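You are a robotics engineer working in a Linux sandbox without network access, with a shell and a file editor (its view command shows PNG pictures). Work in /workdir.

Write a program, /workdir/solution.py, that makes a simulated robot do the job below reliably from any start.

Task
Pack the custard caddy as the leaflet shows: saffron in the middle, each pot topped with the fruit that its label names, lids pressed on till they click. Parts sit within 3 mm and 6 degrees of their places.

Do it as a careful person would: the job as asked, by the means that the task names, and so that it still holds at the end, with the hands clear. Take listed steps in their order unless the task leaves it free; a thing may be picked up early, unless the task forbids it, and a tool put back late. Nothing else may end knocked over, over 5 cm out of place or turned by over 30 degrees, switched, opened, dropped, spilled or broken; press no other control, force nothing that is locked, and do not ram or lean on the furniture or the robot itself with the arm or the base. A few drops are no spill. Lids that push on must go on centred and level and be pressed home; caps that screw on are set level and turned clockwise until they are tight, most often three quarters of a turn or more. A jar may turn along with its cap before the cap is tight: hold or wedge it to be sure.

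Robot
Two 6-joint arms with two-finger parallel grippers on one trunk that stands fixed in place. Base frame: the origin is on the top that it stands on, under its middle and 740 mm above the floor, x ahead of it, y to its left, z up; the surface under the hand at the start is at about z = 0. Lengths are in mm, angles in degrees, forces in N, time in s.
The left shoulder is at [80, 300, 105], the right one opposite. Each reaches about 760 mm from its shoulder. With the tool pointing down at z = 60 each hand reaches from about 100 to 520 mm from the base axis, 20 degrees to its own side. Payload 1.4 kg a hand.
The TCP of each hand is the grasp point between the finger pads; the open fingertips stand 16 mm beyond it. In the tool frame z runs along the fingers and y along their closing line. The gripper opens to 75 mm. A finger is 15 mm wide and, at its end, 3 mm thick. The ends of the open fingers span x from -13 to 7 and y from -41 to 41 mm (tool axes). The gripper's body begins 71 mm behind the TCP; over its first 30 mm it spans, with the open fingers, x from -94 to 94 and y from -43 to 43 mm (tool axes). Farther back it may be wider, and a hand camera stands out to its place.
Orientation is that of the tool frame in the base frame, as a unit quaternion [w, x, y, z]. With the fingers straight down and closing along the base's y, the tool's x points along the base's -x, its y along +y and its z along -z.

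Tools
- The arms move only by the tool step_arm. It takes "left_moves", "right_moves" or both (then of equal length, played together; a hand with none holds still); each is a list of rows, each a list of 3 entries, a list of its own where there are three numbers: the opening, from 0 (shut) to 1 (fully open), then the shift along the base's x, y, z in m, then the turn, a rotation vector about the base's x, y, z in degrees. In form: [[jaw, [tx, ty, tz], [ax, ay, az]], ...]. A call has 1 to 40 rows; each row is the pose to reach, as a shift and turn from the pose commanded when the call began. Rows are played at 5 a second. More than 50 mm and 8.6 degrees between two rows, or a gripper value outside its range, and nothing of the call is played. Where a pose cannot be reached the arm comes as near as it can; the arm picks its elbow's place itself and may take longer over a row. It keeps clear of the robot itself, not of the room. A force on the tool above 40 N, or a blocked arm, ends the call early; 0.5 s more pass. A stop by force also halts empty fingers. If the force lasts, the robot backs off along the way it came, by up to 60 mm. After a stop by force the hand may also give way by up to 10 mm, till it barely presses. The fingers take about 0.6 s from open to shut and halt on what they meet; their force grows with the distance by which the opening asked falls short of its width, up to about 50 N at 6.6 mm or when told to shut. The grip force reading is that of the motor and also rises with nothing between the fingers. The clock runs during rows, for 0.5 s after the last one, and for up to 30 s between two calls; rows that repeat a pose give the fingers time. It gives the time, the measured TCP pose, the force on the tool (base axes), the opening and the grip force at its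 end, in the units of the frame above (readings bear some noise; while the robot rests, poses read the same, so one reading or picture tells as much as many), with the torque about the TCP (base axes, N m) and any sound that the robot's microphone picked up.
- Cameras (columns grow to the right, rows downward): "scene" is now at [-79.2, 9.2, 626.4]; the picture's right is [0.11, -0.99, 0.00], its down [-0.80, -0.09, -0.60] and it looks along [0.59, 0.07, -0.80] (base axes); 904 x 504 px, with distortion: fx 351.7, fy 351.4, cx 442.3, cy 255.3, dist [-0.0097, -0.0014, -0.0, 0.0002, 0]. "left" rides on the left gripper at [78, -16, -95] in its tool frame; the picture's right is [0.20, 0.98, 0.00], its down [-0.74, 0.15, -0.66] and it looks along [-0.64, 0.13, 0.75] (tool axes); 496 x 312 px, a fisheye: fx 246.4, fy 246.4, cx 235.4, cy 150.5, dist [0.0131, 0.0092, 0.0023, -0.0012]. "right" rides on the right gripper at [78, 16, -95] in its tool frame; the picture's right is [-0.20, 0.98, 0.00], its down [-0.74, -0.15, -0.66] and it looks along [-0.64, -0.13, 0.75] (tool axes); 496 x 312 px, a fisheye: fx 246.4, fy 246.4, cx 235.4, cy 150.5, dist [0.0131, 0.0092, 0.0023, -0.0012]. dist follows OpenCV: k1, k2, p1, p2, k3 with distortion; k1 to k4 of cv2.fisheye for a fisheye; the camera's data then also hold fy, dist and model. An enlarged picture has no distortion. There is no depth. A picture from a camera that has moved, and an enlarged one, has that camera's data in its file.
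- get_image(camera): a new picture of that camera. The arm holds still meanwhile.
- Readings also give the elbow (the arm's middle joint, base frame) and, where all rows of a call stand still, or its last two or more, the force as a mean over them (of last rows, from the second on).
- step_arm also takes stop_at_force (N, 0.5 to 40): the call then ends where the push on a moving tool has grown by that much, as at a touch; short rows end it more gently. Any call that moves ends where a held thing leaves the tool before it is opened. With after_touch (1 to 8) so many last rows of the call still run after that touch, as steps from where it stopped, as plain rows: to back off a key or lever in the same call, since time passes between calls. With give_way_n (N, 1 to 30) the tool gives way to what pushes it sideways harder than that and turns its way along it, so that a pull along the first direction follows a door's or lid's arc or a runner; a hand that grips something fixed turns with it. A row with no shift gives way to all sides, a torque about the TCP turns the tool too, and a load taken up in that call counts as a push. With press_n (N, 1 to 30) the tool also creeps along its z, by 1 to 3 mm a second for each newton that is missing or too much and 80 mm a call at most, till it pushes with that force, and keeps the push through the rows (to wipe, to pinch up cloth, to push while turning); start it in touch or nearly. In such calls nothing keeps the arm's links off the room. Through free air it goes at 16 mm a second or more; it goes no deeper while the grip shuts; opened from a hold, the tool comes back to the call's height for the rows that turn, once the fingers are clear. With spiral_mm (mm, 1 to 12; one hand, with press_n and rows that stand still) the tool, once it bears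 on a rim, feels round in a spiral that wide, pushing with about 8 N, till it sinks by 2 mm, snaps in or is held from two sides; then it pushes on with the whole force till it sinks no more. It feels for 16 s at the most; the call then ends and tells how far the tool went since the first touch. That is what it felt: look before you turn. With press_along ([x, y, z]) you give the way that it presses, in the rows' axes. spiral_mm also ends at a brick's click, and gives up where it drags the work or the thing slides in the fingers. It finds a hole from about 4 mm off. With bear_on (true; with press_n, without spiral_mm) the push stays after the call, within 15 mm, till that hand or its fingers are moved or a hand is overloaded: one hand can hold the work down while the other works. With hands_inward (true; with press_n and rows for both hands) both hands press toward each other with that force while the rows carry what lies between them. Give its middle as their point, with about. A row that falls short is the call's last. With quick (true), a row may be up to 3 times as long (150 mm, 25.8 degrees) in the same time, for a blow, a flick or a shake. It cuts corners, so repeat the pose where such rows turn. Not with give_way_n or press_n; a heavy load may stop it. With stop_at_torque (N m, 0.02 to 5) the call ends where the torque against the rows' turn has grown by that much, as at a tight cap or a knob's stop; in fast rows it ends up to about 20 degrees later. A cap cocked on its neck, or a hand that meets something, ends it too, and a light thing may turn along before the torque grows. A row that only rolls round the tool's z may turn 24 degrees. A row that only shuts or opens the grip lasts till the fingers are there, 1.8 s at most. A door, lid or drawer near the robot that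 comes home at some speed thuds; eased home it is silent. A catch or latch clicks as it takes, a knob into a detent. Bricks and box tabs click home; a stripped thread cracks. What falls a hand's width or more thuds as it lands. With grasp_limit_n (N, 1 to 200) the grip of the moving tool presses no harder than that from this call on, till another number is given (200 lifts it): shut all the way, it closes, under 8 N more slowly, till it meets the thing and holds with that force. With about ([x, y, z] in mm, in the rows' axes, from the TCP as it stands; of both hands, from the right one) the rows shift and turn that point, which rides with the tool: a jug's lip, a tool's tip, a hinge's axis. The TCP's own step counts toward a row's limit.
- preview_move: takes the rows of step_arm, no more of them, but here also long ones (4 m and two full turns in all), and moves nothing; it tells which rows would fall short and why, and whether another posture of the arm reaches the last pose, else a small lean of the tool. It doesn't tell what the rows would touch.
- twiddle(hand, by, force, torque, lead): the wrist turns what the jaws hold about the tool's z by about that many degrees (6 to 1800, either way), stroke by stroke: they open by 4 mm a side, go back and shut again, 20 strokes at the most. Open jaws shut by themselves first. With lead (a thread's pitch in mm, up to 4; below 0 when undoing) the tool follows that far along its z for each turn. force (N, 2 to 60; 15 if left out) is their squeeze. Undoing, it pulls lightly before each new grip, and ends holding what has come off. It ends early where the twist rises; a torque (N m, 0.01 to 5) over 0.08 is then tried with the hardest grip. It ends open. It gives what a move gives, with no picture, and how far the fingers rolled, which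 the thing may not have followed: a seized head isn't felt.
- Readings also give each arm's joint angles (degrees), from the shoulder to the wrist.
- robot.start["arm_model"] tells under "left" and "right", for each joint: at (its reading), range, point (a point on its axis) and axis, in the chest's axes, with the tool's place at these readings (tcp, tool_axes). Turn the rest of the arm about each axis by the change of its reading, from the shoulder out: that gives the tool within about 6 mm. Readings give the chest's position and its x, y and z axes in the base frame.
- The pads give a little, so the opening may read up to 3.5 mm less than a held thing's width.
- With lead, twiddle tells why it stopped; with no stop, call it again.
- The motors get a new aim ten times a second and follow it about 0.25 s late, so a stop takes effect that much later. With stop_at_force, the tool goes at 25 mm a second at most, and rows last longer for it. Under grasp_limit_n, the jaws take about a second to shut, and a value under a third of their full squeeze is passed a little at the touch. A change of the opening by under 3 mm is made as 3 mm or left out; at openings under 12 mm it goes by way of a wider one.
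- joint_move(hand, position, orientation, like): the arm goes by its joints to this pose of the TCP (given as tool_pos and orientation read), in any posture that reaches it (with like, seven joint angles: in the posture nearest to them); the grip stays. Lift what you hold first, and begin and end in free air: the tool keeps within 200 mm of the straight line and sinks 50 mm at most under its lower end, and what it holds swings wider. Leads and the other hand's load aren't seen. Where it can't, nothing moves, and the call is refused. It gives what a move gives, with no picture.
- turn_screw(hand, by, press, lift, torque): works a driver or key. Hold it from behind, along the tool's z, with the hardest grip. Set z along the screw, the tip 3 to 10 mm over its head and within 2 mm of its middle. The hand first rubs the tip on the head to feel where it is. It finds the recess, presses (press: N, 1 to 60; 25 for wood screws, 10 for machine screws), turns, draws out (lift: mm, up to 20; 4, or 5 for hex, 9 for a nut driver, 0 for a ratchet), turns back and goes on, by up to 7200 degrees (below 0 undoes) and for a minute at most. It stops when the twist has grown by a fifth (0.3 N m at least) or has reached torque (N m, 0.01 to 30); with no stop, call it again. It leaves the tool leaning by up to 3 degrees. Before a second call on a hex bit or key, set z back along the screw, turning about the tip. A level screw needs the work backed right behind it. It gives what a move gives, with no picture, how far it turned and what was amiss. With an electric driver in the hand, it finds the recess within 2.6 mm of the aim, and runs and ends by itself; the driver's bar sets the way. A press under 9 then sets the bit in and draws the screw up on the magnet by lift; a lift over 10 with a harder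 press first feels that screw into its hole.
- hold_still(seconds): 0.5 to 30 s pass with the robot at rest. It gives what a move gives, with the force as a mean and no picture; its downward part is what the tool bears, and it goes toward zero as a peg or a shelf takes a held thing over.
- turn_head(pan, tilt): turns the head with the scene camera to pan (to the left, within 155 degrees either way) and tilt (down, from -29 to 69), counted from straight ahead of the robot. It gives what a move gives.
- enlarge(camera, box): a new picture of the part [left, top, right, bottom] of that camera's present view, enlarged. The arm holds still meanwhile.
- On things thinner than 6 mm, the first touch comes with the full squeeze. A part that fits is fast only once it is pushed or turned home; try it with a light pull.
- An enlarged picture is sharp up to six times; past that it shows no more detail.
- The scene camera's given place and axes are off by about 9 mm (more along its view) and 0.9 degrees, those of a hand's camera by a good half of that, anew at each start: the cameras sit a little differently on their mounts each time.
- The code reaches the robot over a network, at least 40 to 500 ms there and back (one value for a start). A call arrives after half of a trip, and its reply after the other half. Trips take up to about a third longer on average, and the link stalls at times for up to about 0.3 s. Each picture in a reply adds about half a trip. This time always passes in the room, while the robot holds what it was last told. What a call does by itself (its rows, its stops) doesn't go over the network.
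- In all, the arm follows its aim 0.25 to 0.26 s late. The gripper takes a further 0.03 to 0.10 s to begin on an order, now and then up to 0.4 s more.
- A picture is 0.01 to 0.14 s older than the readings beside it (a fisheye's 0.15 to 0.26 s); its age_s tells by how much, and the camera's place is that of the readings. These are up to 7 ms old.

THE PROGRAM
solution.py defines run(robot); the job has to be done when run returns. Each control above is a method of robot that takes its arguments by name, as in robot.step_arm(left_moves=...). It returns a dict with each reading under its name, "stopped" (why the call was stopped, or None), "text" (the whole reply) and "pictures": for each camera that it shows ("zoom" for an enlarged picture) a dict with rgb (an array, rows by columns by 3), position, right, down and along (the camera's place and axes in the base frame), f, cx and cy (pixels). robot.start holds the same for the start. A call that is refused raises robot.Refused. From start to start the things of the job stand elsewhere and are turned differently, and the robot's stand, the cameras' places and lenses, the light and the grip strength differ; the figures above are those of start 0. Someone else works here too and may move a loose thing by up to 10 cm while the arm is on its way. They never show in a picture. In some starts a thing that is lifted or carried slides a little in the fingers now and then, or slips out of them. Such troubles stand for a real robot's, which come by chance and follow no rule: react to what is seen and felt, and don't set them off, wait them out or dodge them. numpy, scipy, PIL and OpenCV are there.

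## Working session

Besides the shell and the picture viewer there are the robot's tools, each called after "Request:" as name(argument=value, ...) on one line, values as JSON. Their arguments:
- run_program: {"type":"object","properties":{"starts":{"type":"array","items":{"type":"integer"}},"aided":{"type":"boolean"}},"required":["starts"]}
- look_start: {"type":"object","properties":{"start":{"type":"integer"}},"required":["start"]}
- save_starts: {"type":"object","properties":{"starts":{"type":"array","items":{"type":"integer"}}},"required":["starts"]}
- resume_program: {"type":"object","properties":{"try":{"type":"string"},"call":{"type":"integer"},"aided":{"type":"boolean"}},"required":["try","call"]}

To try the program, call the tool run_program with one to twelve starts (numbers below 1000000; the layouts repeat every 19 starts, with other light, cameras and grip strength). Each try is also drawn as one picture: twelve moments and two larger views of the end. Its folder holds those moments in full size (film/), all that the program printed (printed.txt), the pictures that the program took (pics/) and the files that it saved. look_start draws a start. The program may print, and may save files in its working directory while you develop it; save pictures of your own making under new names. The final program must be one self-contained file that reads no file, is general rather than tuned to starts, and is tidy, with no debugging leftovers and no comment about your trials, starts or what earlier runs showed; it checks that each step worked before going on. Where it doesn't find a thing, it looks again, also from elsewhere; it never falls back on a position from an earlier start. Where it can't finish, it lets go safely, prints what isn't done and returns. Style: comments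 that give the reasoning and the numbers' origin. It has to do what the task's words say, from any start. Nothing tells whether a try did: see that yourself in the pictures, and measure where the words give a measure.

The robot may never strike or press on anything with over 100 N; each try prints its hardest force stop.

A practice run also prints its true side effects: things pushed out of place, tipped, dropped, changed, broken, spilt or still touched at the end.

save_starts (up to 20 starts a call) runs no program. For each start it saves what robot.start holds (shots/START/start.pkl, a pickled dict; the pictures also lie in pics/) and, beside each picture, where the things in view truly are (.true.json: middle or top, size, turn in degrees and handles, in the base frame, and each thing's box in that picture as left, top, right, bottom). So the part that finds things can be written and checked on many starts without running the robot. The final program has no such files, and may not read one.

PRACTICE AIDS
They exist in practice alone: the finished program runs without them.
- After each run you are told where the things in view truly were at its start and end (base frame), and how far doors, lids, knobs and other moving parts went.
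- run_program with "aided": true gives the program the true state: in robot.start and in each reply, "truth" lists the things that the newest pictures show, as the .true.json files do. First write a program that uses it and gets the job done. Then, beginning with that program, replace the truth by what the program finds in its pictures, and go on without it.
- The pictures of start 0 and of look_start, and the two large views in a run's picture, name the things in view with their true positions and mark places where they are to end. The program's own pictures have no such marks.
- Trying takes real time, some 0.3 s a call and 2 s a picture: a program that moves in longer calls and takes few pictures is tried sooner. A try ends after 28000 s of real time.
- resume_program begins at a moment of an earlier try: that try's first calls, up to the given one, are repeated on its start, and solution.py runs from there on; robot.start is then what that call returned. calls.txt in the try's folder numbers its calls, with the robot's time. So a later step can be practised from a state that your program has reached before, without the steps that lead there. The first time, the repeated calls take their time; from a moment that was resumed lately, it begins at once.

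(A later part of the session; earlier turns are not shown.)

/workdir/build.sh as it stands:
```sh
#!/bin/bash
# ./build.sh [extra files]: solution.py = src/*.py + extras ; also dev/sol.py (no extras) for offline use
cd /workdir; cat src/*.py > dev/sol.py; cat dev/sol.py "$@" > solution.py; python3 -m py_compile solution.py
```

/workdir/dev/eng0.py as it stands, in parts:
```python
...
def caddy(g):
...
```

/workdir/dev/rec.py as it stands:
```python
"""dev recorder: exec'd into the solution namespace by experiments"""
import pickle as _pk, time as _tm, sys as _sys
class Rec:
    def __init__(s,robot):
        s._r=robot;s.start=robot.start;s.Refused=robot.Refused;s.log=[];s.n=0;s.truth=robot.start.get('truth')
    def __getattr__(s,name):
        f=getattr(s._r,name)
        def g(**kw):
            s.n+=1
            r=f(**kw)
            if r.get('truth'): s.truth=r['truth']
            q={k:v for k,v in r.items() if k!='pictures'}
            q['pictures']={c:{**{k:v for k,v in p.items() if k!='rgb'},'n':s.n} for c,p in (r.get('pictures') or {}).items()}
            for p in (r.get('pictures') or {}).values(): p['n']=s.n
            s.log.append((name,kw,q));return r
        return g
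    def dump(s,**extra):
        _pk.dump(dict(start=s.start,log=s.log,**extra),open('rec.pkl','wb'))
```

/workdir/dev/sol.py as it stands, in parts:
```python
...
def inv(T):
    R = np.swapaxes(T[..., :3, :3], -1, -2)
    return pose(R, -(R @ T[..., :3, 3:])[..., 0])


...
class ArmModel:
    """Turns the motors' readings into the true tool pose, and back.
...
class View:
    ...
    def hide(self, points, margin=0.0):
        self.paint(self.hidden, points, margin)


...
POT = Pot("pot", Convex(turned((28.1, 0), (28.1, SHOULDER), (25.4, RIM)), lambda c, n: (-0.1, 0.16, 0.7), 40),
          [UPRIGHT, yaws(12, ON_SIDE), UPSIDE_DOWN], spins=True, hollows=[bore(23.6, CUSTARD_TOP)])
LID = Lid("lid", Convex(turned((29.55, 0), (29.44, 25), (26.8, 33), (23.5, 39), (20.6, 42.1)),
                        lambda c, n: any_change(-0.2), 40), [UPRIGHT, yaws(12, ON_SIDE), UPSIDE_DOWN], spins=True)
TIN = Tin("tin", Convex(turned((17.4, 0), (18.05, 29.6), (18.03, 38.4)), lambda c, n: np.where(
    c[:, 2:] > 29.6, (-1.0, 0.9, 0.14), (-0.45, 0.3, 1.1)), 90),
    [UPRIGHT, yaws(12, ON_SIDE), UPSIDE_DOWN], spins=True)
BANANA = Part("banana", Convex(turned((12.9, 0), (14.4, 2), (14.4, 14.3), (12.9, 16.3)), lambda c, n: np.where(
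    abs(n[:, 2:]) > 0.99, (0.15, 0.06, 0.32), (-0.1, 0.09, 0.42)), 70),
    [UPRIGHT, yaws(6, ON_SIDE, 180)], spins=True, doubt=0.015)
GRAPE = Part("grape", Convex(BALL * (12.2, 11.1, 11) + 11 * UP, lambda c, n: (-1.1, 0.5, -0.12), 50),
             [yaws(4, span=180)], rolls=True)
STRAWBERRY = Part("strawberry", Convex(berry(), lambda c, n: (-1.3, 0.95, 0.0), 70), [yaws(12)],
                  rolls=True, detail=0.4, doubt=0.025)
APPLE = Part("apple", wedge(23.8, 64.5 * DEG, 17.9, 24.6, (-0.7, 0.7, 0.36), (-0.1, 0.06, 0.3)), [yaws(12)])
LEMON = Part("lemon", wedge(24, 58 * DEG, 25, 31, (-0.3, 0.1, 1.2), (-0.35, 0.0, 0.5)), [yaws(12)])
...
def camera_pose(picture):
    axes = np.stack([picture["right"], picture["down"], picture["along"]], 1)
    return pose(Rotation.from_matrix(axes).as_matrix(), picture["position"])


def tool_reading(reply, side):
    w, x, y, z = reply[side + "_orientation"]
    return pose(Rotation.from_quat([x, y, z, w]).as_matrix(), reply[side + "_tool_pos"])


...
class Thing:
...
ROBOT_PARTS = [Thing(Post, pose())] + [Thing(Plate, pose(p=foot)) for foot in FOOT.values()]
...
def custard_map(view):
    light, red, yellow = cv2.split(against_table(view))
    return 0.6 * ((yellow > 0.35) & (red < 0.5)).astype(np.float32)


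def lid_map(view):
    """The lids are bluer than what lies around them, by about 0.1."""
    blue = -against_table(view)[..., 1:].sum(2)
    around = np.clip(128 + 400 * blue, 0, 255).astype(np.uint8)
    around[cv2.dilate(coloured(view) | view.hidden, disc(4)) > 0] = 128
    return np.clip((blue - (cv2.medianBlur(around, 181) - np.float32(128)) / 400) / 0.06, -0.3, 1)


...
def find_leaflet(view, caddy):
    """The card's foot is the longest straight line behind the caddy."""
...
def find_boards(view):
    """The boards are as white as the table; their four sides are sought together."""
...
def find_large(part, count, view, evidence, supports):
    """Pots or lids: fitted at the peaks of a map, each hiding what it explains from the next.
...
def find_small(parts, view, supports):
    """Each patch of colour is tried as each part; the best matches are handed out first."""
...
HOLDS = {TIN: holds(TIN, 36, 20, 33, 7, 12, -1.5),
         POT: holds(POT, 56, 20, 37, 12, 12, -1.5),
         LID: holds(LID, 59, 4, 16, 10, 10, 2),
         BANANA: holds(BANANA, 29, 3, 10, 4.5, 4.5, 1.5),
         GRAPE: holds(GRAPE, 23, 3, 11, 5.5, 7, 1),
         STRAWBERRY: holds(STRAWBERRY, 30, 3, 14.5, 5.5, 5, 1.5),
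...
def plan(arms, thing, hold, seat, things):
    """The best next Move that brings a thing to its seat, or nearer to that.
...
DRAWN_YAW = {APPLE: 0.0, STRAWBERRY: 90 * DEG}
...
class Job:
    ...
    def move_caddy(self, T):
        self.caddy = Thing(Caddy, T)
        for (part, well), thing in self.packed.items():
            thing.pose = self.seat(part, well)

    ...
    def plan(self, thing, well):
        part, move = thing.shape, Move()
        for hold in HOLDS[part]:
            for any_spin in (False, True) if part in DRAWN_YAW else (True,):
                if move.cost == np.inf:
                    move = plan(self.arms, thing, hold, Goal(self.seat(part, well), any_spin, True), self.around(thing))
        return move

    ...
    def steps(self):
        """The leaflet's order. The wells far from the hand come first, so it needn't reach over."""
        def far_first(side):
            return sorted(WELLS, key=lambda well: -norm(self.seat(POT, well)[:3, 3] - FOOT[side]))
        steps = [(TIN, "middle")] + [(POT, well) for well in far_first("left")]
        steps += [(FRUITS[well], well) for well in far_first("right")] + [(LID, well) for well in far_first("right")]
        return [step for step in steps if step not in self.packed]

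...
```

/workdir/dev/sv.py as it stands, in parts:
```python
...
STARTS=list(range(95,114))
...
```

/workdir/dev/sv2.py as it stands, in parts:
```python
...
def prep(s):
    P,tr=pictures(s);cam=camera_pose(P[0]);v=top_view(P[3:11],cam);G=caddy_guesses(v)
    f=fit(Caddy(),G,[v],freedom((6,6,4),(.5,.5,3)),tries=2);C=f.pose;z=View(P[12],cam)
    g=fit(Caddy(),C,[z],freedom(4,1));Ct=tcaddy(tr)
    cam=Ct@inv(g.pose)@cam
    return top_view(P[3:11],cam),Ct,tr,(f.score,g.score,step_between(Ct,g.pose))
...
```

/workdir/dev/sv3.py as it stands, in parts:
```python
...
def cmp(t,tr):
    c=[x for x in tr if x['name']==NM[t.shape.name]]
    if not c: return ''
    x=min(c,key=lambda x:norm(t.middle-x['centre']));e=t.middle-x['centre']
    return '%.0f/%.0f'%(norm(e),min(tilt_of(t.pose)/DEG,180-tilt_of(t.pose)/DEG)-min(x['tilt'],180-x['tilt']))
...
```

```bash
cd /workdir && cat src/90_job.py; cat dev/trace.py
```

```text
# ---------------------------------------------------------------------------
# The job.
# ---------------------------------------------------------------------------

FRUITS = {"apple": APPLE, "banana": BANANA, "strawberry": STRAWBERRY, "grape": GRAPE}
# The leaflet draws the apple's skin and the strawberry's tip toward the caddy's +y.
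DRAWN_YAW = {APPLE: 0.0, STRAWBERRY: 90 * DEG}
NEEDED = {TIN: 1, POT: 4, LID: 4, **{fruit: 1 for fruit in FRUITS.values()}}
# A true fit finds a third or more of a part's edges, a fit to something else a fifth at most.
LEAST_SCORE = 0.25


def seat_in_caddy(part, well):
    x, y = WELLS.get(well, (0, 0))
    z = {TIN: 0, POT: 0, LID: SHOULDER}.get(part, CUSTARD_TOP)
    return standing(x, y, WELL_FLOOR + z, DRAWN_YAW.get(part, 0.0))


def log(*a):
    pass


class Load:
    """A thing in the fingers. `grasp` is its pose in the tool's frame, `taken` that at the grip."""

    def __init__(self, thing, hold, grasp, opening):
        self.thing, self.hold, self.grasp, self.taken, self.opening = thing, hold, grasp, grasp, opening


class Job:
    def __init__(self, robot):
        self.robot, self.head = robot, None
        self.arms = [Arm(robot, "left"), Arm(robot, "right")]
        self.caddy, self.fixed, self.loose, self.packed = None, ROBOT_PARTS, [], {}

    # --- what is where ---

    def around(self, *without):
        things = self.fixed + self.loose + [self.caddy] + list(self.packed.values())
        return [t for t in things if t is not None and t not in without]

    @property
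    def boards(self):
        return [t for t in self.fixed if t.shape is Board]

    def caddy_shape(self):
        return Caddy([well for part, well in self.packed if part in (TIN, POT)])

    def seat(self, part, well):
        return self.caddy.pose @ seat_in_caddy(part, well)

    def over_caddy(self, thing):
        return Caddy.solid.distance(place_of(inv(self.caddy.pose), thing.middle) * [1, 1, 0]) < 1

    def move_caddy(self, T):
        self.caddy = Thing(Caddy, T)
        for (part, well), thing in self.packed.items():
            thing.pose = self.seat(part, well)

    def hide_packed(self, view):
        for thing in self.packed.values():
            view.hide(place_of(thing.pose, thing.shape.hull.cloud), 1.5)
        return view

    def survey(self):
        self.head = self.head or Head(self.robot)
        tiles = self.head.tiles()
        self.move_caddy(self.head.find_caddy(tiles, self.caddy_shape()))
        view = top_view(tiles, self.head.camera)
        leaflet = find_leaflet(view, self.caddy.pose)
        for thing in leaflet:
            view.hide(thing.cloud, 6)
        self.fixed = ROBOT_PARTS + leaflet + find_boards(view)
        for thing in [self.caddy, *self.packed.values()]:
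            view.hide(thing.cloud, 2)
        missing = {part: count - sum(p is part for p, _ in self.packed) for part, count in NEEDED.items()}
        self.loose = find_large(POT, missing[POT], view, custard_map(view), self.boards)
        small = [part for part in (TIN, *FRUITS.values()) if missing[part]]
        self.loose += find_small(small + [LEMON], view, self.boards)
        self.loose += find_large(LID, missing[LID], view, lid_map(view), self.boards)
        log("survey", self)

    def sight_caddy(self, arm, shift, turn, tries=2):
        """The caddy as this arm's camera sees it now, past what is packed and what is held."""
        T = self.caddy.pose
        view = self.hide_packed(arm.look(place_of(T, block((-110, -115, CADDY_TOP), (110, 110, CADDY_TOP + 0.1), 30))))
        for thing in self.loose:
            view.hide(place_of(thing.pose, thing.shape.hull.cloud), 1.5)
        found = fit(self.caddy_shape(), T, view, freedom(shift, turn, lever=view.eye - T[:3, 3]), tries)
        log("caddy", view, self.caddy_shape(), found, T)
        if found.score < 0.45:
            raise Trouble("the caddy isn't where it was")
        return found.pose

    def follow_caddy(self, arm):
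        """Takes the caddy to be where the hand sees it, so that the arm's own errors cancel."""
        self.move_caddy(self.sight_caddy(arm, 2, 0.6))

    def calibrate(self, arm):
        """Finds the camera's place from the fingers, and the arm's errors from eight views of the caddy."""
        view = arm.look(place_of(arm.tool, finger_points(arm.opening)[:72]))
        view.camera, view.hidden = np.eye(4), 0 * view.hidden
        guess = inv(arm.model.mount)
        fingers = fit(Fingers(arm.opening), guess, view, freedom(6, 0.5, lever=-guess[:3, 3]), tries=4)
        sightings = []
        while len(sightings) < 8:
            tools = outlooks(arm.model, self.caddy.middle, [240, 320])
            room = clearance(tools, hand_points(arm.jaw, arm.model.mount), self.around())
            tools = tools[(room > 39) & (tools[:, 2, 3] > 130)]
            joints = arm.model.joints_for(tools)
            # Each view is as unlike the earlier ones as can be; the inner joints count for more.
            novelty = [norm((joints - q) * [2, 1.5, 1.5, 1, 1, 0.5]) for q, _ in sightings]
            self.travel(arm, tools[np.argmax(np.min(novelty, 0) if novelty else arm.model.slack(tools))])
            seen = self.sight_caddy(arm, *((8, 3, 4) if len(sightings) < 2 else (3, 0.8)))
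            sightings.append((arm.q, self.caddy.pose @ inv(seen) @ arm.camera))
            arm.model = arm.model.calibrated(sightings, fingers if fingers.score > 0.5 else None)
        arm.calibrated = True
        log("calibrated", arm, fingers, sightings)

    # --- getting about ---

    def check(self, arm, went_through):
        """After a move: the load is still there, and nothing stopped the arm."""
        load = arm.load
        if load:
            load.thing.pose = arm.tool @ load.grasp
            if arm.opening < load.opening - 6:
                arm.load = None
                log("slip", arm, load)
                raise Trouble("the %s slipped out of the fingers" % load.thing.shape.name)
        if not went_through:
            raise Trouble("the %s arm was stopped: %s" % (arm.side, arm.reply["stopped"]))

    def go(self, arm, joints):
        points, held = hand_points(max(arm.jaw, arm.opening), arm.model.mount), arm.load and arm.load.thing
        if held:
            points = np.vstack([points, place_of(arm.load.grasp, held.shape.solid.cloud)])
        path, margin = way_between(arm.model, arm.q, joints, points, self.around(held))
        log("way", margin)
        self.check(arm, arm.follow(path, CARRY_PACE if held else FREE_PACE))

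    def travel(self, arm, tool):
        for other in self.arms:
            if other is not arm:
                self.park(other)
        self.go(arm, arm.model.joints_for(tool))

    def park(self, arm):
        if abs(arm.q - REST[arm.side]).max() > 4 * DEG:
            self.go(arm, REST[arm.side])

    # --- measuring parts with a hand's camera ---

    def look_at(self, arm, thing, margin):
        view = arm.look(thing.middle + BALL * (norm(thing.shape.solid.half[1:]) + margin))
        view.plain = not (self.over_caddy(thing) or arm.load)
        return view

    def inspect(self, arm, thing, wide):
        """Measures a loose thing. Its height is known the better over the caddy."""
        part, height = thing.shape, 0.7 if self.over_caddy(thing) else 2.0
        view = self.look_at(arm, thing, 22 if wide else 8)
        guesses = thing.pose[None]
        if wide and view.plain:
            rests = part.rests[:1] if part.spins and tilt_of(thing.pose) < 45 * DEG else part.rests
            guesses = np.concatenate([guesses, resting_guesses(part, view, thing.middle, self.boards, rests)])
        found = fit(part, guesses, view, lambda T: part.lying_leeway(T, *((4, 8) if wide else (1.5, 3)), height), tries=2)
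        log("inspect", view, part, found, thing.pose)
        if found.score < LEAST_SCORE:
            raise Trouble("the %s isn't where it was" % part.name)
        thing.pose = found.pose

    def check_grasp(self, arm):
        """Measures how the held part sits in the fingers: as it was taken, unless it has slid."""
        load, part = arm.load, arm.load.thing.shape
        view = self.look_at(arm, load.thing, 7)
        guess, axes = arm.tool @ load.taken, arm.tool[:3, :3]
        found = fit(part, guess, view, part.leeway(guess, (1.5, 1.2, 1.5), (1, 2, 1.5), axes), tries=2)
        slid = fit(part, guess, view, part.leeway(guess, (3, 1.5, 5), (2, 8, 4), axes), tries=4)
        found = slid if slid.score > 1.15 * found.score else found
        log("in hand", view, part, found, guess)
        if found.score < LEAST_SCORE:
            raise Trouble("the %s doesn't sit in the fingers as it should" % part.name)
        load.thing.pose, load.grasp = found.pose, inv(arm.tool) @ found.pose

    # --- taking a part ---

    def plan(self, thing, well):
        part, move = thing.shape, Move()
        for hold in HOLDS[part]:
            for any_spin in (False, True) if part in DRAWN_YAW else (True,):
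                if move.cost == np.inf:
                    move = plan(self.arms, thing, hold, Goal(self.seat(part, well), any_spin, True), self.around(thing))
        return move

    def approach(self, thing, well, move):
        """Looks at a thing from the planned side and thinks again, until the plan stands."""
        for _ in range(3):
            arm = move.arm
            arm.jaw = move.hold.opening
            self.travel(arm, backed(thing.pose @ move.grip, LOOK_FAR))
            self.inspect(arm, thing, True)
            earlier, move = move, self.plan(thing, well)
            if move.cost == np.inf:
                raise Trouble("the %s can't be gripped" % thing.shape.name)
            turn = norm(step_between(arm.tool, thing.pose @ move.grip)[3:])
            if move.arm is arm and turn < 30 * DEG:
                break
        return move

    def take(self, thing, move):
        arm, hold, part = move.arm, move.hold, thing.shape
        arm.jaw = hold.opening
        self.travel(arm, backed(thing.pose @ move.grip, LOOK_NEAR))
        if self.over_caddy(thing):
            within = inv(self.caddy.pose) @ thing.pose
            self.follow_caddy(arm)
            thing.pose = self.caddy.pose @ within
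        self.inspect(arm, thing, False)
        tool = thing.pose @ move.grip
        if hold is not HOLDS[part][0]:
            arm.settle(backed(tool, hold.width / 2 + 5), 1.0)
        self.check(arm, arm.glide(tool))
        if arm.miss(tool) > 6:
            raise Trouble("something is in the fingers' way at the %s" % part.name)
        arm.settle(tool, 1.5, 2)
        log("before grip", arm, tool, thing)
        # The fingers will push the part to the middle between them.
        grasp = inv(arm.tool) @ thing.pose
        grasp = shifted(grasp, -Y * place_of(grasp, place_of(move.grip, 10 * UP))[1])
        arm.set_jaw(0, grasp_limit_n=hold.force)
        log("gripped", arm, thing)
        if not -7 < arm.opening - hold.width < 4:
            arm.set_jaw(hold.opening)
            raise Trouble("the fingers missed the %s" % part.name)
        arm.load = Load(thing, hold, grasp, arm.opening)
        self.check(arm, arm.rise(LIFT))
        self.check_grasp(arm)

    # --- leaving it ---

    def leaving_pose(self, arm, goal):
        T = way_to_leave(arm.model, arm.load, goal, self.around(arm.load.thing))
        if T is None:
            raise Trouble("the %s can't be put there from this grip" % arm.load.thing.shape.name)
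        return T

    def let_go(self, arm):
        hold, arm.load = arm.load.hold, None
        arm.set_jaw(max(arm.opening, hold.width) + hold.play)
        self.check(arm, arm.rise(LIFT))

    def set_down(self, arm, goal):
        load, T = arm.load, self.leaving_pose(arm, goal)
        self.travel(arm, shifted(T, 25 * UP) @ inv(load.grasp))
        self.check(arm, arm.glide(T @ inv(load.grasp)))
        self.let_go(arm)
        load.thing.pose = goal.pose if load.thing.shape.spins or tilt_of(inv(goal.pose) @ T) > DEG else T

    def insert(self, arm, goal):
        """Brings the load over its seat, aims from two heights, lowers it and lets go."""
        load, part = arm.load, arm.load.thing.shape
        seat = inv(self.caddy.pose) @ self.leaving_pose(arm, goal)
        # How far above its seat the part first meets something. A lid has to pass over the fruit, too.
        entry = {TIN: CADDY_TOP - WELL_FLOOR, POT: CADDY_TOP - WELL_FLOOR, LID: RIM - SHOULDER}.get(part, RIM - CUSTARD_TOP)
        hover = entry + (34 if part is LID else 15)

        def tool(height):
            return shifted(self.caddy.pose @ seat, height * UP) @ inv(load.grasp)

        def aim():
            self.check_grasp(arm)
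            self.follow_caddy(arm)
            self.leaving_pose(arm, Goal(self.caddy.pose @ seat, False, True))

        self.travel(arm, tool(hover))
        for _ in range(3):
            aim()
            self.check(arm, arm.glide(tool(entry + 4)))
            aim()
            arm.settle(tool(entry + 3), 1.0)
            log("above", arm, tool(entry + 3), "")
            self.check(arm, arm.glide(tool(load.hold.drop)))
            log("down", arm, tool(load.hold.drop), "")
            if arm.tool[2, 3] < tool(load.hold.drop + 6)[2, 3]:
                if part in FRUITS.values():
                    arm.settle(tool(load.hold.drop), 0.9)
                    log("down", arm, tool(load.hold.drop), "")
                return self.let_go(arm)
            self.check(arm, arm.rise(entry + 10))
        raise Trouble("the %s won't go in" % part.name)

    def misplacement(self, arm, thing, well):
        """How far a part that was just left lies beside its seat and above it, and its tilt."""
        part = thing.shape
        self.follow_caddy(arm)
        seat = self.seat(part, well)
        guess = standing(*seat[:3, 3], yaw_of(thing.pose))
        thing.pose = guess
        view = self.look_at(arm, thing, 12)
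        height = 0.5 if part in FRUITS.values() else 3
        found = fit(part, guess, view, part.leeway(guess, (2.5, 2.5, height), 4), tries=4)
        log("placed", view, part, found, guess)
        if found.score < LEAST_SCORE:
            raise Trouble("the %s isn't in its place" % part.name)
        thing.pose = found.pose
        offset = thing.middle - place_of(seat, part.solid.middle)
        return norm(offset[:2]), offset[2], tilt_of(inv(seat) @ found.pose)

    def press(self, arm, lid):
        """Presses a lid home with the shut fingers' tips on the middle of its top."""
        arm.set_jaw(0, grasp_limit_n=10)
        axes = tool_axes(*grid(HEADINGS * DEG, np.arange(-30, 46, 7.5) * DEG))
        # A leaning finger touches with the lower corner of its tip.
        corner = np.where(axes[:, 2, :1] < -0.05, 6, np.where(axes[:, 2, :1] > 0.05, -7, 0)) * X + FINGERTIP * UP
        tools = pose(axes, place_of(lid.pose, 2 * LID.solid.middle) - (axes @ corner[..., None])[..., 0])
        cost = effort(arm.model, tools, 0, self.around(lid)) + norm(step_between(arm.tool, tools)[:, 3:])
        tool = tools[np.argmin(cost)]
        self.travel(arm, shifted(tool, 12 * UP))
        arm.settle(shifted(tool, 8 * UP), 1.5)
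        log("above", arm, tool, "")
        for k in range(16):
            arm.send(np.tile(np.r_[-2.0 * UP, 0, 0, 0], (3, 1)))
            log("down", arm, tool, k)
            if "click" in arm.reply["text"] or arm.reply["stopped"]:
                break
        clicked = "click" in arm.reply["text"]
        arm.jaw = 0
        arm.rise(LIFT + 2 * k)
        return clicked

    def pack(self, part, well):
        for attempt in range(8):
            things = [t for t in self.loose if t.shape is part]
            choices = [(self.plan(t, well), t) for t in [t for t in things if self.over_caddy(t)] or things]
            if not choices:
                raise Trouble("no %s is in sight" % part.name)
            move, thing = min(choices, key=lambda c: c[0].cost)
            if move.cost == np.inf:
                raise Trouble("the %s can't be gripped" % part.name)
            log("plan", part, well, move, thing)
            move = self.approach(thing, well, move)
            self.take(thing, move)
            if not move.goal.final:
                self.set_down(move.arm, move.goal)
                continue
            self.insert(move.arm, move.goal)
            beside, above, tilt = self.misplacement(move.arm, thing, well)
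            if part is LID:
                done = beside < 3 and self.press(move.arm, thing)
                self.misplacement(move.arm, thing, well)
            elif part in (TIN, POT):
                done = beside < 3 and above < 5
            else:
                done = beside < 1.9 + 0.2 * attempt
            if done:
                self.loose.remove(thing)
                self.packed[part, well] = thing
                return self.move_caddy(self.caddy.pose)
        raise Trouble("the %s doesn't come to sit right" % part.name)

    def steps(self):
        """The leaflet's order. The wells far from the hand come first, so it needn't reach over."""
        def far_first(side):
            return sorted(WELLS, key=lambda well: -norm(self.seat(POT, well)[:3, 3] - FOOT[side]))
        steps = [(TIN, "middle")] + [(POT, well) for well in far_first("left")]
        steps += [(FRUITS[well], well) for well in far_first("right")] + [(LID, well) for well in far_first("right")]
        return [step for step in steps if step not in self.packed]

    def clear_hands(self):
        """Sets down whatever is held, and takes both hands out of the way."""
        for arm in self.arms:
            if abs(arm.q - REST[arm.side]).max() > 4 * DEG:
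                arm.rise(max(130 - arm.tool[2, 3], 0) + 1)
            if arm.load:
                thing = arm.load.thing
                for spot in free_spots(self.around(thing), thing.middle):
                    goal = Goal(resting(thing.shape, UPRIGHT, spot), True)
                    if arm.load and way_to_leave(arm.model, arm.load, goal, self.around(thing)) is not None:
                        self.set_down(arm, goal)
            self.park(arm)

    def work(self):
        for _ in range(8):
            try:
                self.clear_hands()
                self.survey()
                for arm in self.arms:
                    if not arm.calibrated:
                        self.calibrate(arm)
                for part, well in self.steps():
                    self.pack(part, well)
                self.clear_hands()
                return
            except Trouble as trouble:
                log("TROUBLE", trouble)
                print("Starting afresh: %s." % trouble)

exec(open('/workdir/dev/rec.py').read())
import traceback as _tb
np.set_printoptions(suppress=True,linewidth=200,precision=1)
_L=[];_F=open('trace.txt','w');_S={}
_NM={'pot':'custard pot','lid':'dome lid','tin':'saffron tin','banana':'banana slice','grape':'seedless grape','strawberry':'ripe strawberry','apple':'apple piece','lemon':'lemon wedge'}
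def _st(A,B):
    s=step_between(A,B);return '%s %s'%(s[:3].round(1),(s[3:]/DEG).round(1))
def _snap(tag,v,shape,T):
    im=np.clip(v.rgb[...,::-1]*min(2.5,130/max(v.rgb.mean(),1)),0,255).astype(np.uint8).copy()
    rows=shape.edges(place_of(inv(T),v.eye));P=v.project(place_of(T,rows[:,:3]))
    for p,o in zip(P,v.shows(P)):
        if abs(p).max()<5000: cv2.circle(im,(int(p[0]*8),int(p[1]*8)),10,(0,255,0) if o else (255,0,0),-1,cv2.LINE_AA,3)
    cv2.imwrite('dbg_%04d_%s.jpg'%(_S['R'].n,tag),im)
def log(tag,*a):
    R=_S['R'];t=''
    if tag in('caddy','inspect','in hand','placed'):
        v,shape,f,T=a;m=pose(p=shape.solid.middle)
        t='%s sc %.2f sh %.2f d %s tilt %.0f'%(shape.name,f.score,f.shown,_st(T@m,f.pose@m),tilt_of(f.pose)/DEG);_snap(tag.replace(' ','')+'_'+shape.name,v,shape,f.pose)
        _L.append((tag,R.n,shape.name,dict(camera=v.camera,f=v.f,centre=v.centre,hidden=np.packbits(v.hidden),guess=T,pose=f.pose,score=f.score)))
        if tag=='placed' and R.truth:
            c=[x for x in R.truth if x['name']=='custard caddy'];k=[x for x in R.truth if x['name']==_NM[shape.name]]
            if k:
                x=min(k,key=lambda x:norm(np.array(x['centre'])-(f.pose@m)[:3,3]));t+=' TRUE tilt %s z %s'%(x['tilt'],x['foot_top_z'])
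                if c: t+=' local %s'%place_of(inv(standing(*c[0]['centre'][:2],0,c[0]['yaw']*DEG)@pose(p=(0,2.5,0))),x['centre'])+' yaw %.0f'%((x['yaw']-c[0]['yaw']+180)%360-180)+' seen %s yaw %.0f'%(place_of(inv(_S['job'].caddy.pose),(f.pose@m)[:3,3]),yaw_of(inv(_S['job'].caddy.pose)@f.pose)/DEG)
    elif tag=='survey': t=' '.join('%s%s'%(x.shape.name[:3],x.middle.round().astype(int).tolist()) for x in [a[0].caddy]+a[0].loose).replace(', ',',')
    elif tag=='calibrated': t='%s fingers %.2f resid %s'%(a[0].side,a[1].score,np.array([norm(step_between(c,a[0].model.tool_at(q)@a[0].model.mount)[:3]) for q,c in a[2]]).round(1))
    elif tag=='way':
        if a[0]>8: return
        t='%.1f'%a[0]
    elif tag=='plan': t='%s %s cost %.1f %s final %s lean %.0f at %s'%(a[0].name,a[1],a[2].cost,a[2].arm.side,(a[2].goal.final,a[2].goal.any_spin,HOLDS[a[0]].index(a[2].hold)),180-tilt_of(a[2].grip)/DEG,a[3].middle.round())
    elif tag in('before grip','above','down'):
        r=a[0].reply;t='%s F %s w %.1f %s %s'%(_st(a[1],a[0].tool),r[a[0].side+'_force'],a[0].opening,a[2] if tag!='before grip' else '',r['stopped'] or '')
        t+=' '+' '.join(l for l in r['text'].splitlines() if 'sound' in l.lower() or 'click' in l.lower() or 'hear' in l.lower() or 'reach' in l.lower())
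    elif tag=='slip': t='%s at %s: %s'%(a[1].thing.shape.name,a[1].thing.middle.round(),a[0].reply['stopped'])
    elif tag=='gripped': t='w %.1f f %.1f'%(a[0].opening,a[0].reply[a[0].side+'_finger_force'])
    else: t=' '.join(str(x) for x in a)
    print(R.n,tag,t,file=_F,flush=True)
def run(robot):
    R=_S['R']=Rec(robot);t0=_tm.time();c0=_tm.process_time();job=_S['job']=Job(R)
    try: job.work()
    except Exception: print(_tb.format_exc()[-300:]);print(_tb.format_exc(),file=_F)
    finally:
        R.dump(L=_L,models={a.side:(a.model.given_mount,a.model.errors) for a in job.arms});print('calls',R.n,'real %.0f cpu %.0f'%(_tm.time()-t0,_tm.process_time()-c0));_F.flush()
```

```bash
cd /workdir && cat dev/sv2.py dev/sv3.py dev/rp.py dev/rec.py dev/d.py dev/mont.py; ls runs | tail -20
```

```text
from sv import *
def tcaddy(tr):
    c=[t for t in tr if t['name']=='custard caddy'][0];return standing(*c['centre'][:2],0,c['yaw']*DEG)@pose(p=(0,2.5,0))
def prep(s):
    P,tr=pictures(s);cam=camera_pose(P[0]);v=top_view(P[3:11],cam);G=caddy_guesses(v)
    f=fit(Caddy(),G,[v],freedom((6,6,4),(.5,.5,3)),tries=2);C=f.pose;z=View(P[12],cam)
    g=fit(Caddy(),C,[z],freedom(4,1));Ct=tcaddy(tr)
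    cam=Ct@inv(g.pose)@cam
    return top_view(P[3:11],cam),Ct,tr,(f.score,g.score,step_between(Ct,g.pose))
if __name__=='__main__':
  ims=[]
  for s in STARTS:
    t0=time.time();v,C,tr,info=prep(s);t1=time.time();L=find_leaflet(v,C);t2=time.time()
    for l in L: v.hide(l.cloud,6)
    B=find_boards(v);t3=time.time()
    tb=[t for t in tr if 'board' in t['name']]
    print(s,'%.2f %.2f'%info[:2],info[2][:3].round(),(info[2][3:]/DEG).round(1),[(l.pose[:2,3].round(),round(turn_of(l.pose[:3,:3])[2]/DEG)) for l in L],[round(float(b.score),2) for b in B],
      [min([np.r_[b.middle[:2]-t['centre'][:2],(turn_of(b.pose[:3,:3])[2]/DEG-t['yaw']+90)%180-90].round().tolist() for b in B],key=norm) for t in tb],'%.1f %.1f %.1f'%(t1-t0,t2-t1,t3-t2))
    im=np.clip(v.rgb[...,::-1]*(170/np.median(v.rgb,(0,1))[::-1]),0,255).astype(np.uint8)
    for t in L+B: cv2.polylines(im,[cv2.convexHull(v.project(t.cloud).astype(np.int32))],True,(0,0,255),2)
    ims.append(cv2.resize(im,None,fx=.25,fy=.25,interpolation=cv2.INTER_AREA))
  montage(ims,'../tmp/m0.png',4)
from sv2 import *
import io,contextlib
NM={'pot':'custard pot','lid':'dome lid','tin':'saffron tin','banana':'banana slice','grape':'seedless grape','strawberry':'ripe strawberry','apple':'apple piece','lemon':'lemon wedge'}
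def cmp(t,tr):
    c=[x for x in tr if x['name']==NM[t.shape.name]]
    if not c: return ''
    x=min(c,key=lambda x:norm(t.middle-x['centre']));e=t.middle-x['centre']
    return '%.0f/%.0f'%(norm(e),min(tilt_of(t.pose)/DEG,180-tilt_of(t.pose)/DEG)-min(x['tilt'],180-x['tilt']))
if __name__=='__main__':
  ims=[]
  for s in [int(a) for a in sys.argv[1:]] or STARTS:
    v,C,tr,info=prep(s);L=find_leaflet(v,C)
    for l in L: v.hide(l.cloud,6)
    B=find_boards(v);v.hide(Thing(Caddy,C).cloud,2);t0=time.time()
    buf=io.StringIO()
    with contextlib.redirect_stdout(buf):
        pots=find_large(POT,4,v,custard_map(v),B);h=v.hidden.copy()
        lids=find_large(LID,4,v,lid_map(v),B)
    v.hidden[:]=h
    t1=time.time();small=find_small([TIN,BANANA,GRAPE,STRAWBERRY,APPLE,LEMON],v,B);t2=time.time()
    print(s,' '.join(l.split()[1] for l in buf.getvalue().splitlines()),'|',' '.join(cmp(t,tr) for t in pots+lids),'%.1f %.1f'%(t1-t0,t2-t1))
    print('    ',' '.join('%s %s (%.2f %.2f %.2f)'%(t.shape.name[:3],cmp(t,tr),t.info[0],*t.info[2:]) for t in sorted(small,key=lambda t:t.shape.name)))
from d import *
import sol
PARTS={p.name:p for p in (POT,LID,TIN,BANANA,GRAPE,STRAWBERRY,APPLE,LEMON)}
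def entries(n,s,tag=None,name=None):
    d=rundir(n,s);r=pickle.load(open(d+'/rec.pkl','rb'));out=[]
    for t,k,nm,e in r['L']:
        if (tag is None or t in tag) and (name is None or nm==name):
            v=mkview(d,k,e['camera'],e['f'],e['centre']);v.hidden=np.unpackbits(e['hidden'])[:v.hidden.size].reshape(v.hidden.shape).copy()
            out.append(dict(e,tag=t,n=k,name=nm,view=v,reply=r['log'][k-1][2]))
    return out,r
def st(A,B):
    s=step_between(A,B);return '%s %s'%(s[:3].round(1),(s[3:]/DEG).round(1))
"""dev recorder: exec'd into the solution namespace by experiments"""
import pickle as _pk, time as _tm, sys as _sys
class Rec:
    def __init__(s,robot):
        s._r=robot;s.start=robot.start;s.Refused=robot.Refused;s.log=[];s.n=0;s.truth=robot.start.get('truth')
    def __getattr__(s,name):
        f=getattr(s._r,name)
        def g(**kw):
            s.n+=1
            r=f(**kw)
            if r.get('truth'): s.truth=r['truth']
            q={k:v for k,v in r.items() if k!='pictures'}
            q['pictures']={c:{**{k:v for k,v in p.items() if k!='rgb'},'n':s.n} for c,p in (r.get('pictures') or {}).items()}
            for p in (r.get('pictures') or {}).values(): p['n']=s.n
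            s.log.append((name,kw,q));return r
        return g
    def dump(s,**extra):
        _pk.dump(dict(start=s.start,log=s.log,**extra),open('rec.pkl','wb'))
import os;os.environ['OMP_NUM_THREADS']=os.environ['OPENBLAS_NUM_THREADS']='1'
import sys,pickle,glob,time,json
sys.path[:0]=['/workdir/dev','/workdir']
from sol import *
from montage import montage
np.set_printoptions(suppress=True,linewidth=170,precision=3)
def rundir(n,s=None): return sorted(glob.glob(f'/workdir/runs/{n:03d}_start{"*" if s is None else s}'))[0]
def rec(n,s=None): return pickle.load(open(rundir(n,s)+'/rec.pkl','rb'))
import functools
@functools.lru_cache(None)
def picmap(d):
    log=pickle.load(open(d+'/rec.pkl','rb'))['log'];ns=[p['n'] for l in log for p in l[2]['pictures'].values()]
    fs=[f for f in sorted(glob.glob(d+'/pics/*.png'),key=lambda f:int(f.split('/')[-1].split('_')[0])) if '/000_' not in f]
    if len(fs)!=len(ns): print('picmap',len(fs),len(ns));fs=fs[-len(ns):]
    return dict(zip(ns,fs))
def rgb(d,n): return cv2.imread(picmap(d)[n])[...,::-1].copy()
def mkview(d,n,camera,f,centre,hidden=None):
    v=View({'rgb':rgb(d,n),'f':f,'cx':centre[0],'cy':centre[1]},camera)
    if hidden is not None: v.hidden=hidden.copy()
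    return v
def draw(v,shape=None,T=None,scale=1,col=(0,255,0),im=None,gain=1):
    if im is None:
        im=cv2.resize(np.clip(v.rgb[...,::-1]*float(gain),0,255).astype(np.uint8),None,fx=scale,fy=scale,interpolation=cv2.INTER_AREA if scale<1 else cv2.INTER_CUBIC)
    if shape is not None:
        rows=shape.edges(place_of(inv(T),v.eye));P=v.project(place_of(T,rows[:,:3]));ok=v.shows(P)
        for p,o in zip((P+.5)*scale-.5,ok):
            if abs(p).max()<5000: cv2.circle(im,(int(p[0]*8),int(p[1]*8)),8,col if o else (255,0,0),-1,cv2.LINE_AA,3)
    return im
import sys,glob;sys.path.insert(0,'/workdir');import cv2,numpy as np
from montage import montage
d=sorted(glob.glob(f'/workdir/runs/{int(sys.argv[1]):03d}_start{sys.argv[2]}'))[0];lo,hi=int(sys.argv[3]),int(sys.argv[4]);pat=sys.argv[5] if len(sys.argv)>5 else '';sz=int(sys.argv[6]) if len(sys.argv)>6 else 300
import re
fs=[f for f in sorted(glob.glob(d+'/dbg_*.jpg')) if lo<=int(f.split('dbg_')[1][:4])<=hi and re.search(pat,f.split('dbg_')[1])]
ims=[cv2.putText(cv2.resize(cv2.imread(f),(sz,sz),interpolation=cv2.INTER_AREA),f.split('dbg_')[1][:-4],(3,14),0,.5,(255,255,0),1) for f in fs]
montage(ims,'/workdir/tmp/m0.png',min(len(ims),1800//sz));print(len(ims))
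013_start106
013_start107
013_start108
013_start109
013_start110
013_start111
013_start112
013_start113
014_start0
015_start0
015_start1
015_start2
015_start3
015_start5
015_start7
016_start0
017_start0
017_start3
018_start0
018_start3
```

```bash
cd /workdir && ./build.sh dev/trace.py && sed -i 's/G,\[v\]/G,v/; s/C,\[z\]/C,z/' dev/sv2.py && cat > dev/pl1.py <<'E'
"""offline: survey + plan for every part in every layout"""
from sv2 import *
from sv3 import cmp
import sol
class A: pass
def arms_of(start):
    out=[]
    for side in('left','right'):
        a=A();a.side=side;a.model=ArmModel(side,inv(tool_reading(start,side))@camera_pose(start['pictures'][side]));out.append(a)
    return out
start=rec(12,95)['start']
def world(s):
    fn='/workdir/tmp/world%d.pkl'%s
    SH={x.name:x for x in (POT,LID,TIN,BANANA,GRAPE,STRAWBERRY,APPLE,LEMON,Board,Leaflet,Post,Plate)}
    if not os.path.exists(fn):
        v,C,tr,info=prep(s);L=find_leaflet(v,C)
        for l in L: v.hide(l.cloud,6)
        B=find_boards(v);v.hide(Thing(Caddy,C).cloud,2)
        loose=find_large(POT,4,v,custard_map(v),B);loose+=find_small([TIN,BANANA,GRAPE,STRAWBERRY,APPLE,LEMON],v,B);loose+=find_large(LID,4,v,lid_map(v),B)
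        print(s,len(L),len(B),len(loose),' '.join(t.shape.name[:3]+' '+cmp(t,tr) for t in loose))
        pickle.dump((C,[(t.shape.name,t.pose) for t in L+B],[(t.shape.name,t.pose) for t in loose]),open(fn,'wb'))
    C,F,Ls=pickle.load(open(fn,'rb'))
    j=Job.__new__(Job);j.arms=arms_of(start);j.caddy=Thing(Caddy,C);j.fixed=ROBOT_PARTS+[Thing(SH[n],T) for n,T in F];j.loose=[Thing(SH[n],T) for n,T in Ls];j.packed={}
    return j
if __name__=='__main__':
  for s in [int(a) for a in sys.argv[1:]] or STARTS:
    j=world(s);out=[];t0=time.time()
    for part,well in j.steps():
        txt=part.name[:3]
        for k in range(4):
            ch=[(j.plan(t,well),t) for t in j.loose if t.shape is part]
            m,t=min(ch,key=lambda c:c[0].cost)
            if m.cost==np.inf: txt+=' NONE';break
            txt+=' %s%.0f'%(m.arm.side[0],m.cost)+('h%d'%HOLDS[part].index(m.hold) if HOLDS[part].index(m.hold) else '')+('*' if m.goal.any_spin and part in DRAWN_YAW else '')
            if m.goal.final: break
            t.pose=m.goal.pose
        j.loose.remove(t);j.packed[part,well]=t;j.move_caddy(j.caddy.pose);out.append(txt)
    print('layout',s%19,'|'.join(out),'%.0fs'%(time.time()-t0),flush=True)
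E
cd dev && (timeout 560 python3 pl1.py 95 96 97 98 99 100 101 102 103 > ../tmp/a.txt 2>&1 & timeout 560 python3 pl1.py 104 105 106 107 108 109 110 111 112 113 > ../tmp/b.txt 2>&1; wait); cat ../tmp/a.txt ../tmp/b.txt
```

```text
95 1 2 14 pot 1/0 pot 2/1 pot 2/1 pot 1/0 ban 1/1 app 1/1 str 2/0 tin 1/-0 gra 3/0 lem  lid 3/0 lid 3/0 lid 2/0 lid 2/0
layout 0 tin l8|pot l4|pot l3|pot l3|pot l3|app r18 l7|str r8|ban r14|gra r8|lid r6|lid r5|lid r4|lid r4 20s
96 1 2 13 pot 1/0 pot 0/0 pot 1/1 pot 5/15 ban 1/-7 str 1/0 gra 0/0 app 0/0 lem  tin 1/0 lid 1/0 lid 1/0 lid 1/0
Traceback (most recent call last):
  File "/workdir/dev/pl1.py", line 32, in <module>
    m,t=min(ch,key=lambda c:c[0].cost)
        ~~~^^^^^^^^^^^^^^^^^^^^^^^^^^^
ValueError: min() iterable argument is empty
104 1 2 14 pot 2/0 pot 3/0 pot 2/0 pot 2/1 str 1/0 app 2/2 ban 1/-5 tin 2/-0 gra 1/0 lem  lid 2/0 lid 3/0 lid 2/0 lid 2/0
layout 9 tin l7|pot l4|pot l3|pot l3|pot l3|app r24 l6|str r7|ban r8|gra r8|lid r5|lid r4|lid r4|lid r4 27s
105 1 2 14 pot 2/1 pot 2/2 pot 1/1 pot 2/0 ban 1/3 app 0/1 str 1/0 gra 0/0 lem 1/1 tin 1/1 lid 1/0 lid 1/0 lid 1/0 lid 1/0
layout 10 tin l3|pot l3|pot l3|pot l3|pot l5|app r21 l5|str l6|ban l8|gra r7|lid r6|lid r5|lid r5|lid r4 21s
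106 1 2 13 pot 1/2 pot 0/0 pot 0/0 pot 1/-1 ban 1/0 str 1/0 app 1/1 gra 0/0 tin 1/0 lem  lid 1/0 lid 1/0 lid 1/0
Traceback (most recent call last):
  File "/workdir/dev/pl1.py", line 32, in <module>
    m,t=min(ch,key=lambda c:c[0].cost)
        ~~~^^^^^^^^^^^^^^^^^^^^^^^^^^^
ValueError: min() iterable argument is empty
```

```bash
cd /workdir && diff tmp/src_bak2/70_survey.py src/70_survey.py; diff tmp/src_bak2/40_shapes.py src/40_shapes.py | head -120; cat > dev/sv6.py <<'E'
from sv3 import *
import sol
def stage(s):
    fn='/workdir/tmp/stage%d.pkl'%s
    if not os.path.exists(fn):
        v,C,tr,info=prep(s);L=find_leaflet(v,C)
        for l in L: v.hide(l.cloud,6)
        B=find_boards(v);v.hide(Thing(Caddy,C).cloud,2)
        loose=find_large(POT,4,v,custard_map(v),B);loose+=find_small([TIN,BANANA,GRAPE,STRAWBERRY,APPLE,LEMON],v,B)
        v._colours={};pickle.dump((v,[b.pose for b in B],tr),open(fn,'wb'))
    v,B,tr=pickle.load(open(fn,'rb'));return v,[Thing(Board,b) for b in B],tr
if __name__=='__main__':
  f0=sol.fit
  for s in [int(a) for a in sys.argv[1:]] or STARTS:
    v,B,tr=stage(s);sc=[]
    def f1(*a,**k):
        r=f0(*a,**k);t=Thing(LID,r.pose);sc.append('%.2f/%.2f(%s)'%(r.score,r.shown,cmp(t,tr)));return r
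    sol.fit=f1;L=find_large(LID,4,v,lid_map(v),B);sol.fit=f0;print(s,len(L),' '.join(sc),flush=True)
E
cd dev && (timeout 560 python3 sv6.py 95 96 97 98 99 100 101 102 103 > ../tmp/a.txt 2>&1 & timeout 560 python3 sv6.py 104 105 106 107 108 109 110 111 112 113 > ../tmp/b.txt 2>&1; wait); cat ../tmp/a.txt ../tmp/b.txt
```

```text
188c188
<             best = fit(part, shifted(guesses[:, None], ring(7, 0, spots)), [view],
---
>             best = fit(part, shifted(guesses[:, None], ring(7, 0, spots)), view,
211c211
<                 fits = [fit(part, T, [view], part.lying_leeway(T, 3, 10)) for T in guesses]
---
>                 fits = [fit(part, T, view, part.lying_leeway(T, 3, 10)) for T in guesses]
244c244
<         found = fit(shape, caddy_guesses(view), [view], freedom((6, 6, 4), (0.5, 0.5, 3)), tries=2)
---
>         found = fit(shape, caddy_guesses(view), view, freedom((6, 6, 4), (0.5, 0.5, 3)), tries=2)
248c248
<         seen = fit(shape, found.pose, [close], freedom(3, 0.7)).pose
---
>         seen = fit(shape, found.pose, close, freedom(3, 0.7)).pose
7c7,9
< CADDY_TOP, WELL_FLOOR, CUSTARD_TOP = 28.7, 11.2, 42.4
---
> CADDY_TOP, WELL_FLOOR = 28.7, 11.2
> # Heights in a pot: the custard, the shoulder on which the lid comes to sit, and the rim.
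> CUSTARD_TOP, SHOULDER, RIM = 43.3, 45.3, 53.0
17c19,21
<     name, detail, solid = "caddy", 0.5, Prism((-100, -105, 0), (100, 100, CADDY_TOP))
---
>     name, detail, doubt = "caddy", 0.5, 0.0
>     solid = Prism((-100, -105, 0), (100, 100, CADDY_TOP),
>                   hollows=[bore(18.55, WELL_FLOOR)] + [bore(28.55, WELL_FLOOR, *xy) for xy in WELLS.values()])
41c45
<     detail = 0.2
---
>     detail, doubt = 0.2, 0.0
65d68
< 
67c70
<     name, detail, solid = "board", 1.0, Prism((-130, -120, 0), (130, 120, 10))
---
>     name, solid = "board", Prism((-130, -120, 0), (130, 120, 10))
81a85,90
> class Plate:
>     """What an arm is bolted on, with the margin that the robot itself keeps from it."""
> 
>     name, solid = "plate", Prism((-70, -125, 0), (75, 125, 56))
> 
> 
89,90c98,100
<     def __init__(self, name, hull, rests, spins=False, rolls=False, detail=0.25):
<         self.name, self.hull, self.spins, self.rolls, self.detail = name, hull, spins, rolls, detail
---
>     def __init__(self, name, hull, rests, spins=False, rolls=False, detail=0.25, doubt=0.008, hollows=()):
>         self.name, self.hull, self.spins, self.rolls = name, hull, spins, rolls
>         self.detail, self.doubt = detail, doubt
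92c102
<         self.solid = Prism(hull.cloud.min(0), hull.cloud.max(0), rounded=spins or rolls)
---
>         self.solid = Prism(hull.cloud.min(0), hull.cloud.max(0), spins or rolls, hollows)
105c115
<     def lying_leeway(self, T, shift, turn):
---
>     def lying_leeway(self, T, shift, turn, height=2.0):
109c119
<         return self.leeway(T, (shift, shift, 2), (tilt, tilt, turn))
---
>         return self.leeway(T, (shift, shift, height), (tilt, tilt, turn))
123c133
<     CUSTARD = Convex(turned((26.7, 4.3), (26.7, CUSTARD_TOP)), lambda c, n: (-0.1, 0.1, 0.55), 48)
---
>     CUSTARD = Convex(turned((26.7, 4.3), (26.7, 42.4)), lambda c, n: (-0.1, 0.1, 0.55), 48)
126c136
<         return np.vstack([self.CUSTARD.edges(eye), arc(26.7, CUSTARD_TOP, brighter(-0.12), eye, (0, 70), 40),
---
>         return np.vstack([self.CUSTARD.edges(eye), arc(26.7, 42.4, brighter(-0.12), eye, (0, 70), 40),
133c143,147
<     """A clear dome; the top of its thick skirt shows through it as a bright ring."""
---
>     """A clear dome on a frosted skirt.
> 
>     From afar the skirt's top shows as a bright ring. From near all its edges show, but the
>     hand's shadow may darken any of its faces.
>     """
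136,137c150,156
<         return np.vstack([self.hull.edges(eye), arc(26.6, 8.1, brighter(0.25), count=56),
<                           arc(29.55, 8.1, brighter(-0.17), count=40)])
---
>         if norm(eye) > 450:
>             skirt = [arc(26.6, 8.1, brighter(0.25), count=56), arc(29.55, 8.1, brighter(-0.17), count=40)]
>         else:
>             faint = any_change(0.15)
>             skirt = [arc(26.6, 8.1, faint), arc(29.55, 8.1, faint),
>                      arc(26.6, 0, faint, eye, (115, 180)), arc(29.55, 0, any_change(0.25), eye, (0, 70))]
>         return np.vstack([self.hull.edges(eye), *skirt])
165,166c184,185
< POT = Pot("pot", Convex(turned((28.1, 0), (28.1, 45.3), (25.4, 53)), lambda c, n: (-0.1, 0.16, 0.7), 40),
<           [UPRIGHT, yaws(12, ON_SIDE), UPSIDE_DOWN], spins=True)
---
> POT = Pot("pot", Convex(turned((28.1, 0), (28.1, SHOULDER), (25.4, RIM)), lambda c, n: (-0.1, 0.16, 0.7), 40),
>           [UPRIGHT, yaws(12, ON_SIDE), UPSIDE_DOWN], spins=True, hollows=[bore(23.6, CUSTARD_TOP)])
174c193
<     [UPRIGHT, yaws(6, ON_SIDE, 180)], spins=True)
---
>     [UPRIGHT, yaws(6, ON_SIDE, 180)], spins=True, doubt=0.015)
177c196,197
< STRAWBERRY = Part("strawberry", Convex(berry(), lambda c, n: (-1.3, 0.95, 0.0), 70), [yaws(12)], rolls=True, detail=0.4)
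---
> STRAWBERRY = Part("strawberry", Convex(berry(), lambda c, n: (-1.3, 0.95, 0.0), 70), [yaws(12)],
>                   rolls=True, detail=0.4, doubt=0.025)
95 4 0.16/0.66(932/0) 0.81/1.00(5/0) 0.85/1.00(4/0) 0.79/1.00(4/0) 0.07/0.98(215/0) 0.82/0.98(4/0)
96 3 0.19/0.62(128/-10) 0.15/0.54(797/0) 0.19/0.46(1108/0) 0.34/1.00(11/-10) 0.80/1.00(3/0) 0.79/0.99(2/0) 0.81/1.00(3/0) 0.15/1.00(793/0) 0.20/0.54(762/0) 0.25/0.44(1043/1) 0.34/0.43(121/79) 0.20/0.94(783/90) 0.24/0.43(1081/90) 0.31/1.00(1/79) 0.14/0.96(796/90) 0.28/0.66(760/90) 0.15/0.88(1012/90) 0.24/0.65(99/-11)
97 4 0.88/1.00(3/1) 0.17/0.58(947/-12) 0.16/0.51(621/-12) 0.78/1.00(3/0) 0.83/1.00(4/0) 0.11/0.97(262/0) 0.80/0.96(3/0)
98 3 0.13/0.85(943/-12) 0.32/1.00(10/-11) 0.74/1.00(3/-0) 0.13/0.85(939/-12) 0.78/1.00(3/0) 0.08/0.94(254/-18) 0.77/1.00(3/0) 0.12/0.59(996/0) 0.12/0.92(237/-18) 0.09/0.75(283/-18) 0.22/0.56(936/78) 0.31/1.00(2/78) 0.19/0.66(932/78) 0.12/0.93(259/72) 0.09/0.57(985/90) 0.14/0.99(214/-17) 0.16/0.66(264/72) 0.17/1.00(700/89) 0.19/0.67(937/78) 0.13/0.61(955/90)
99 4 0.14/0.74(883/0) 0.83/1.00(3/0) 0.15/0.74(880/0) 0.11/0.53(923/0) 0.80/1.00(3/0) 0.78/1.00(3/0) 0.13/0.75(638/0) 0.80/1.00(2/0)
100 4 0.20/0.52(1015/0) 0.76/1.00(3/0) 0.80/1.00(3/-0) 0.77/1.00(3/0) 0.79/1.00(2/0)
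101 4 0.66/1.00(3/1) 0.80/1.00(3/0) 0.77/1.00(3/0) 0.76/1.00(1/0)
102 4 0.72/1.00(5/1) 0.76/1.00(2/0) 0.80/1.00(2/0) 0.76/1.00(1/0)
103 4 0.09/0.42(868/0) 0.84/1.00(2/1) 0.76/1.00(3/0) 0.17/0.72(271/0) 0.78/1.00(3/0) 0.81/0.99(3/0)
104 4 0.18/0.54(916/0) 0.15/0.96(655/0) 0.71/1.00(2/0) 0.09/0.83(309/0) 0.84/1.00(3/0) 0.80/1.00(2/0) 0.77/1.00(2/0)
105 4 0.17/0.97(820/0) 0.14/0.68(587/0) 0.79/1.00(2/0) 0.75/1.00(4/0) 0.77/1.00(1/0) 0.80/1.00(2/0)
106 3 0.29/1.00(11/-9) 0.73/1.00(2/0) 0.13/0.58(264/-10) 0.79/1.00(4/0) 0.78/0.97(2/0) 0.05/0.95(277/-10) 0.14/0.64(138/-10) 0.06/0.95(245/-10) 0.18/0.62(948/0) 0.08/0.59(294/-10) 0.24/1.00(13/-9) 0.17/0.60(235/80) 0.13/0.76(289/-10) 0.17/0.65(147/80) 0.13/0.76(246/-10) 0.23/0.54(941/90) 0.14/0.49(313/80)
107 4 0.74/1.00(0/0) 0.65/1.00(1/-0) 0.81/1.00(1/0) 0.79/1.00(2/0)
108 4 0.66/1.00(3/-0) 0.19/0.66(945/0) 0.81/1.00(3/0) 0.83/1.00(4/0) 0.76/1.00(3/0)
109 4 0.81/1.00(3/0) 0.14/0.57(326/0) 0.81/1.00(3/0) 0.80/1.00(3/0) 0.76/1.00(2/0)
110 4 0.20/0.90(904/0) 0.07/0.85(333/-18) 0.72/1.00(2/0) 0.80/1.00(3/0) 0.80/1.00(3/0) 0.76/1.00(3/0)
111 4 0.84/1.00(5/0) 0.77/1.00(4/0) 0.81/1.00(4/0) 0.79/0.96(1/0)
112 4 0.82/1.00(2/0) 0.72/1.00(5/0) 0.81/1.00(2/0) 0.10/0.93(278/0) 0.78/1.00(2/0)
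113 4 0.82/1.00(1/0) 0.84/1.00(1/0) 0.16/0.96(742/0) 0.13/0.78(770/0) 0.13/1.00(306/0) 0.78/1.00(1/0) 0.77/1.00(2/0)
```

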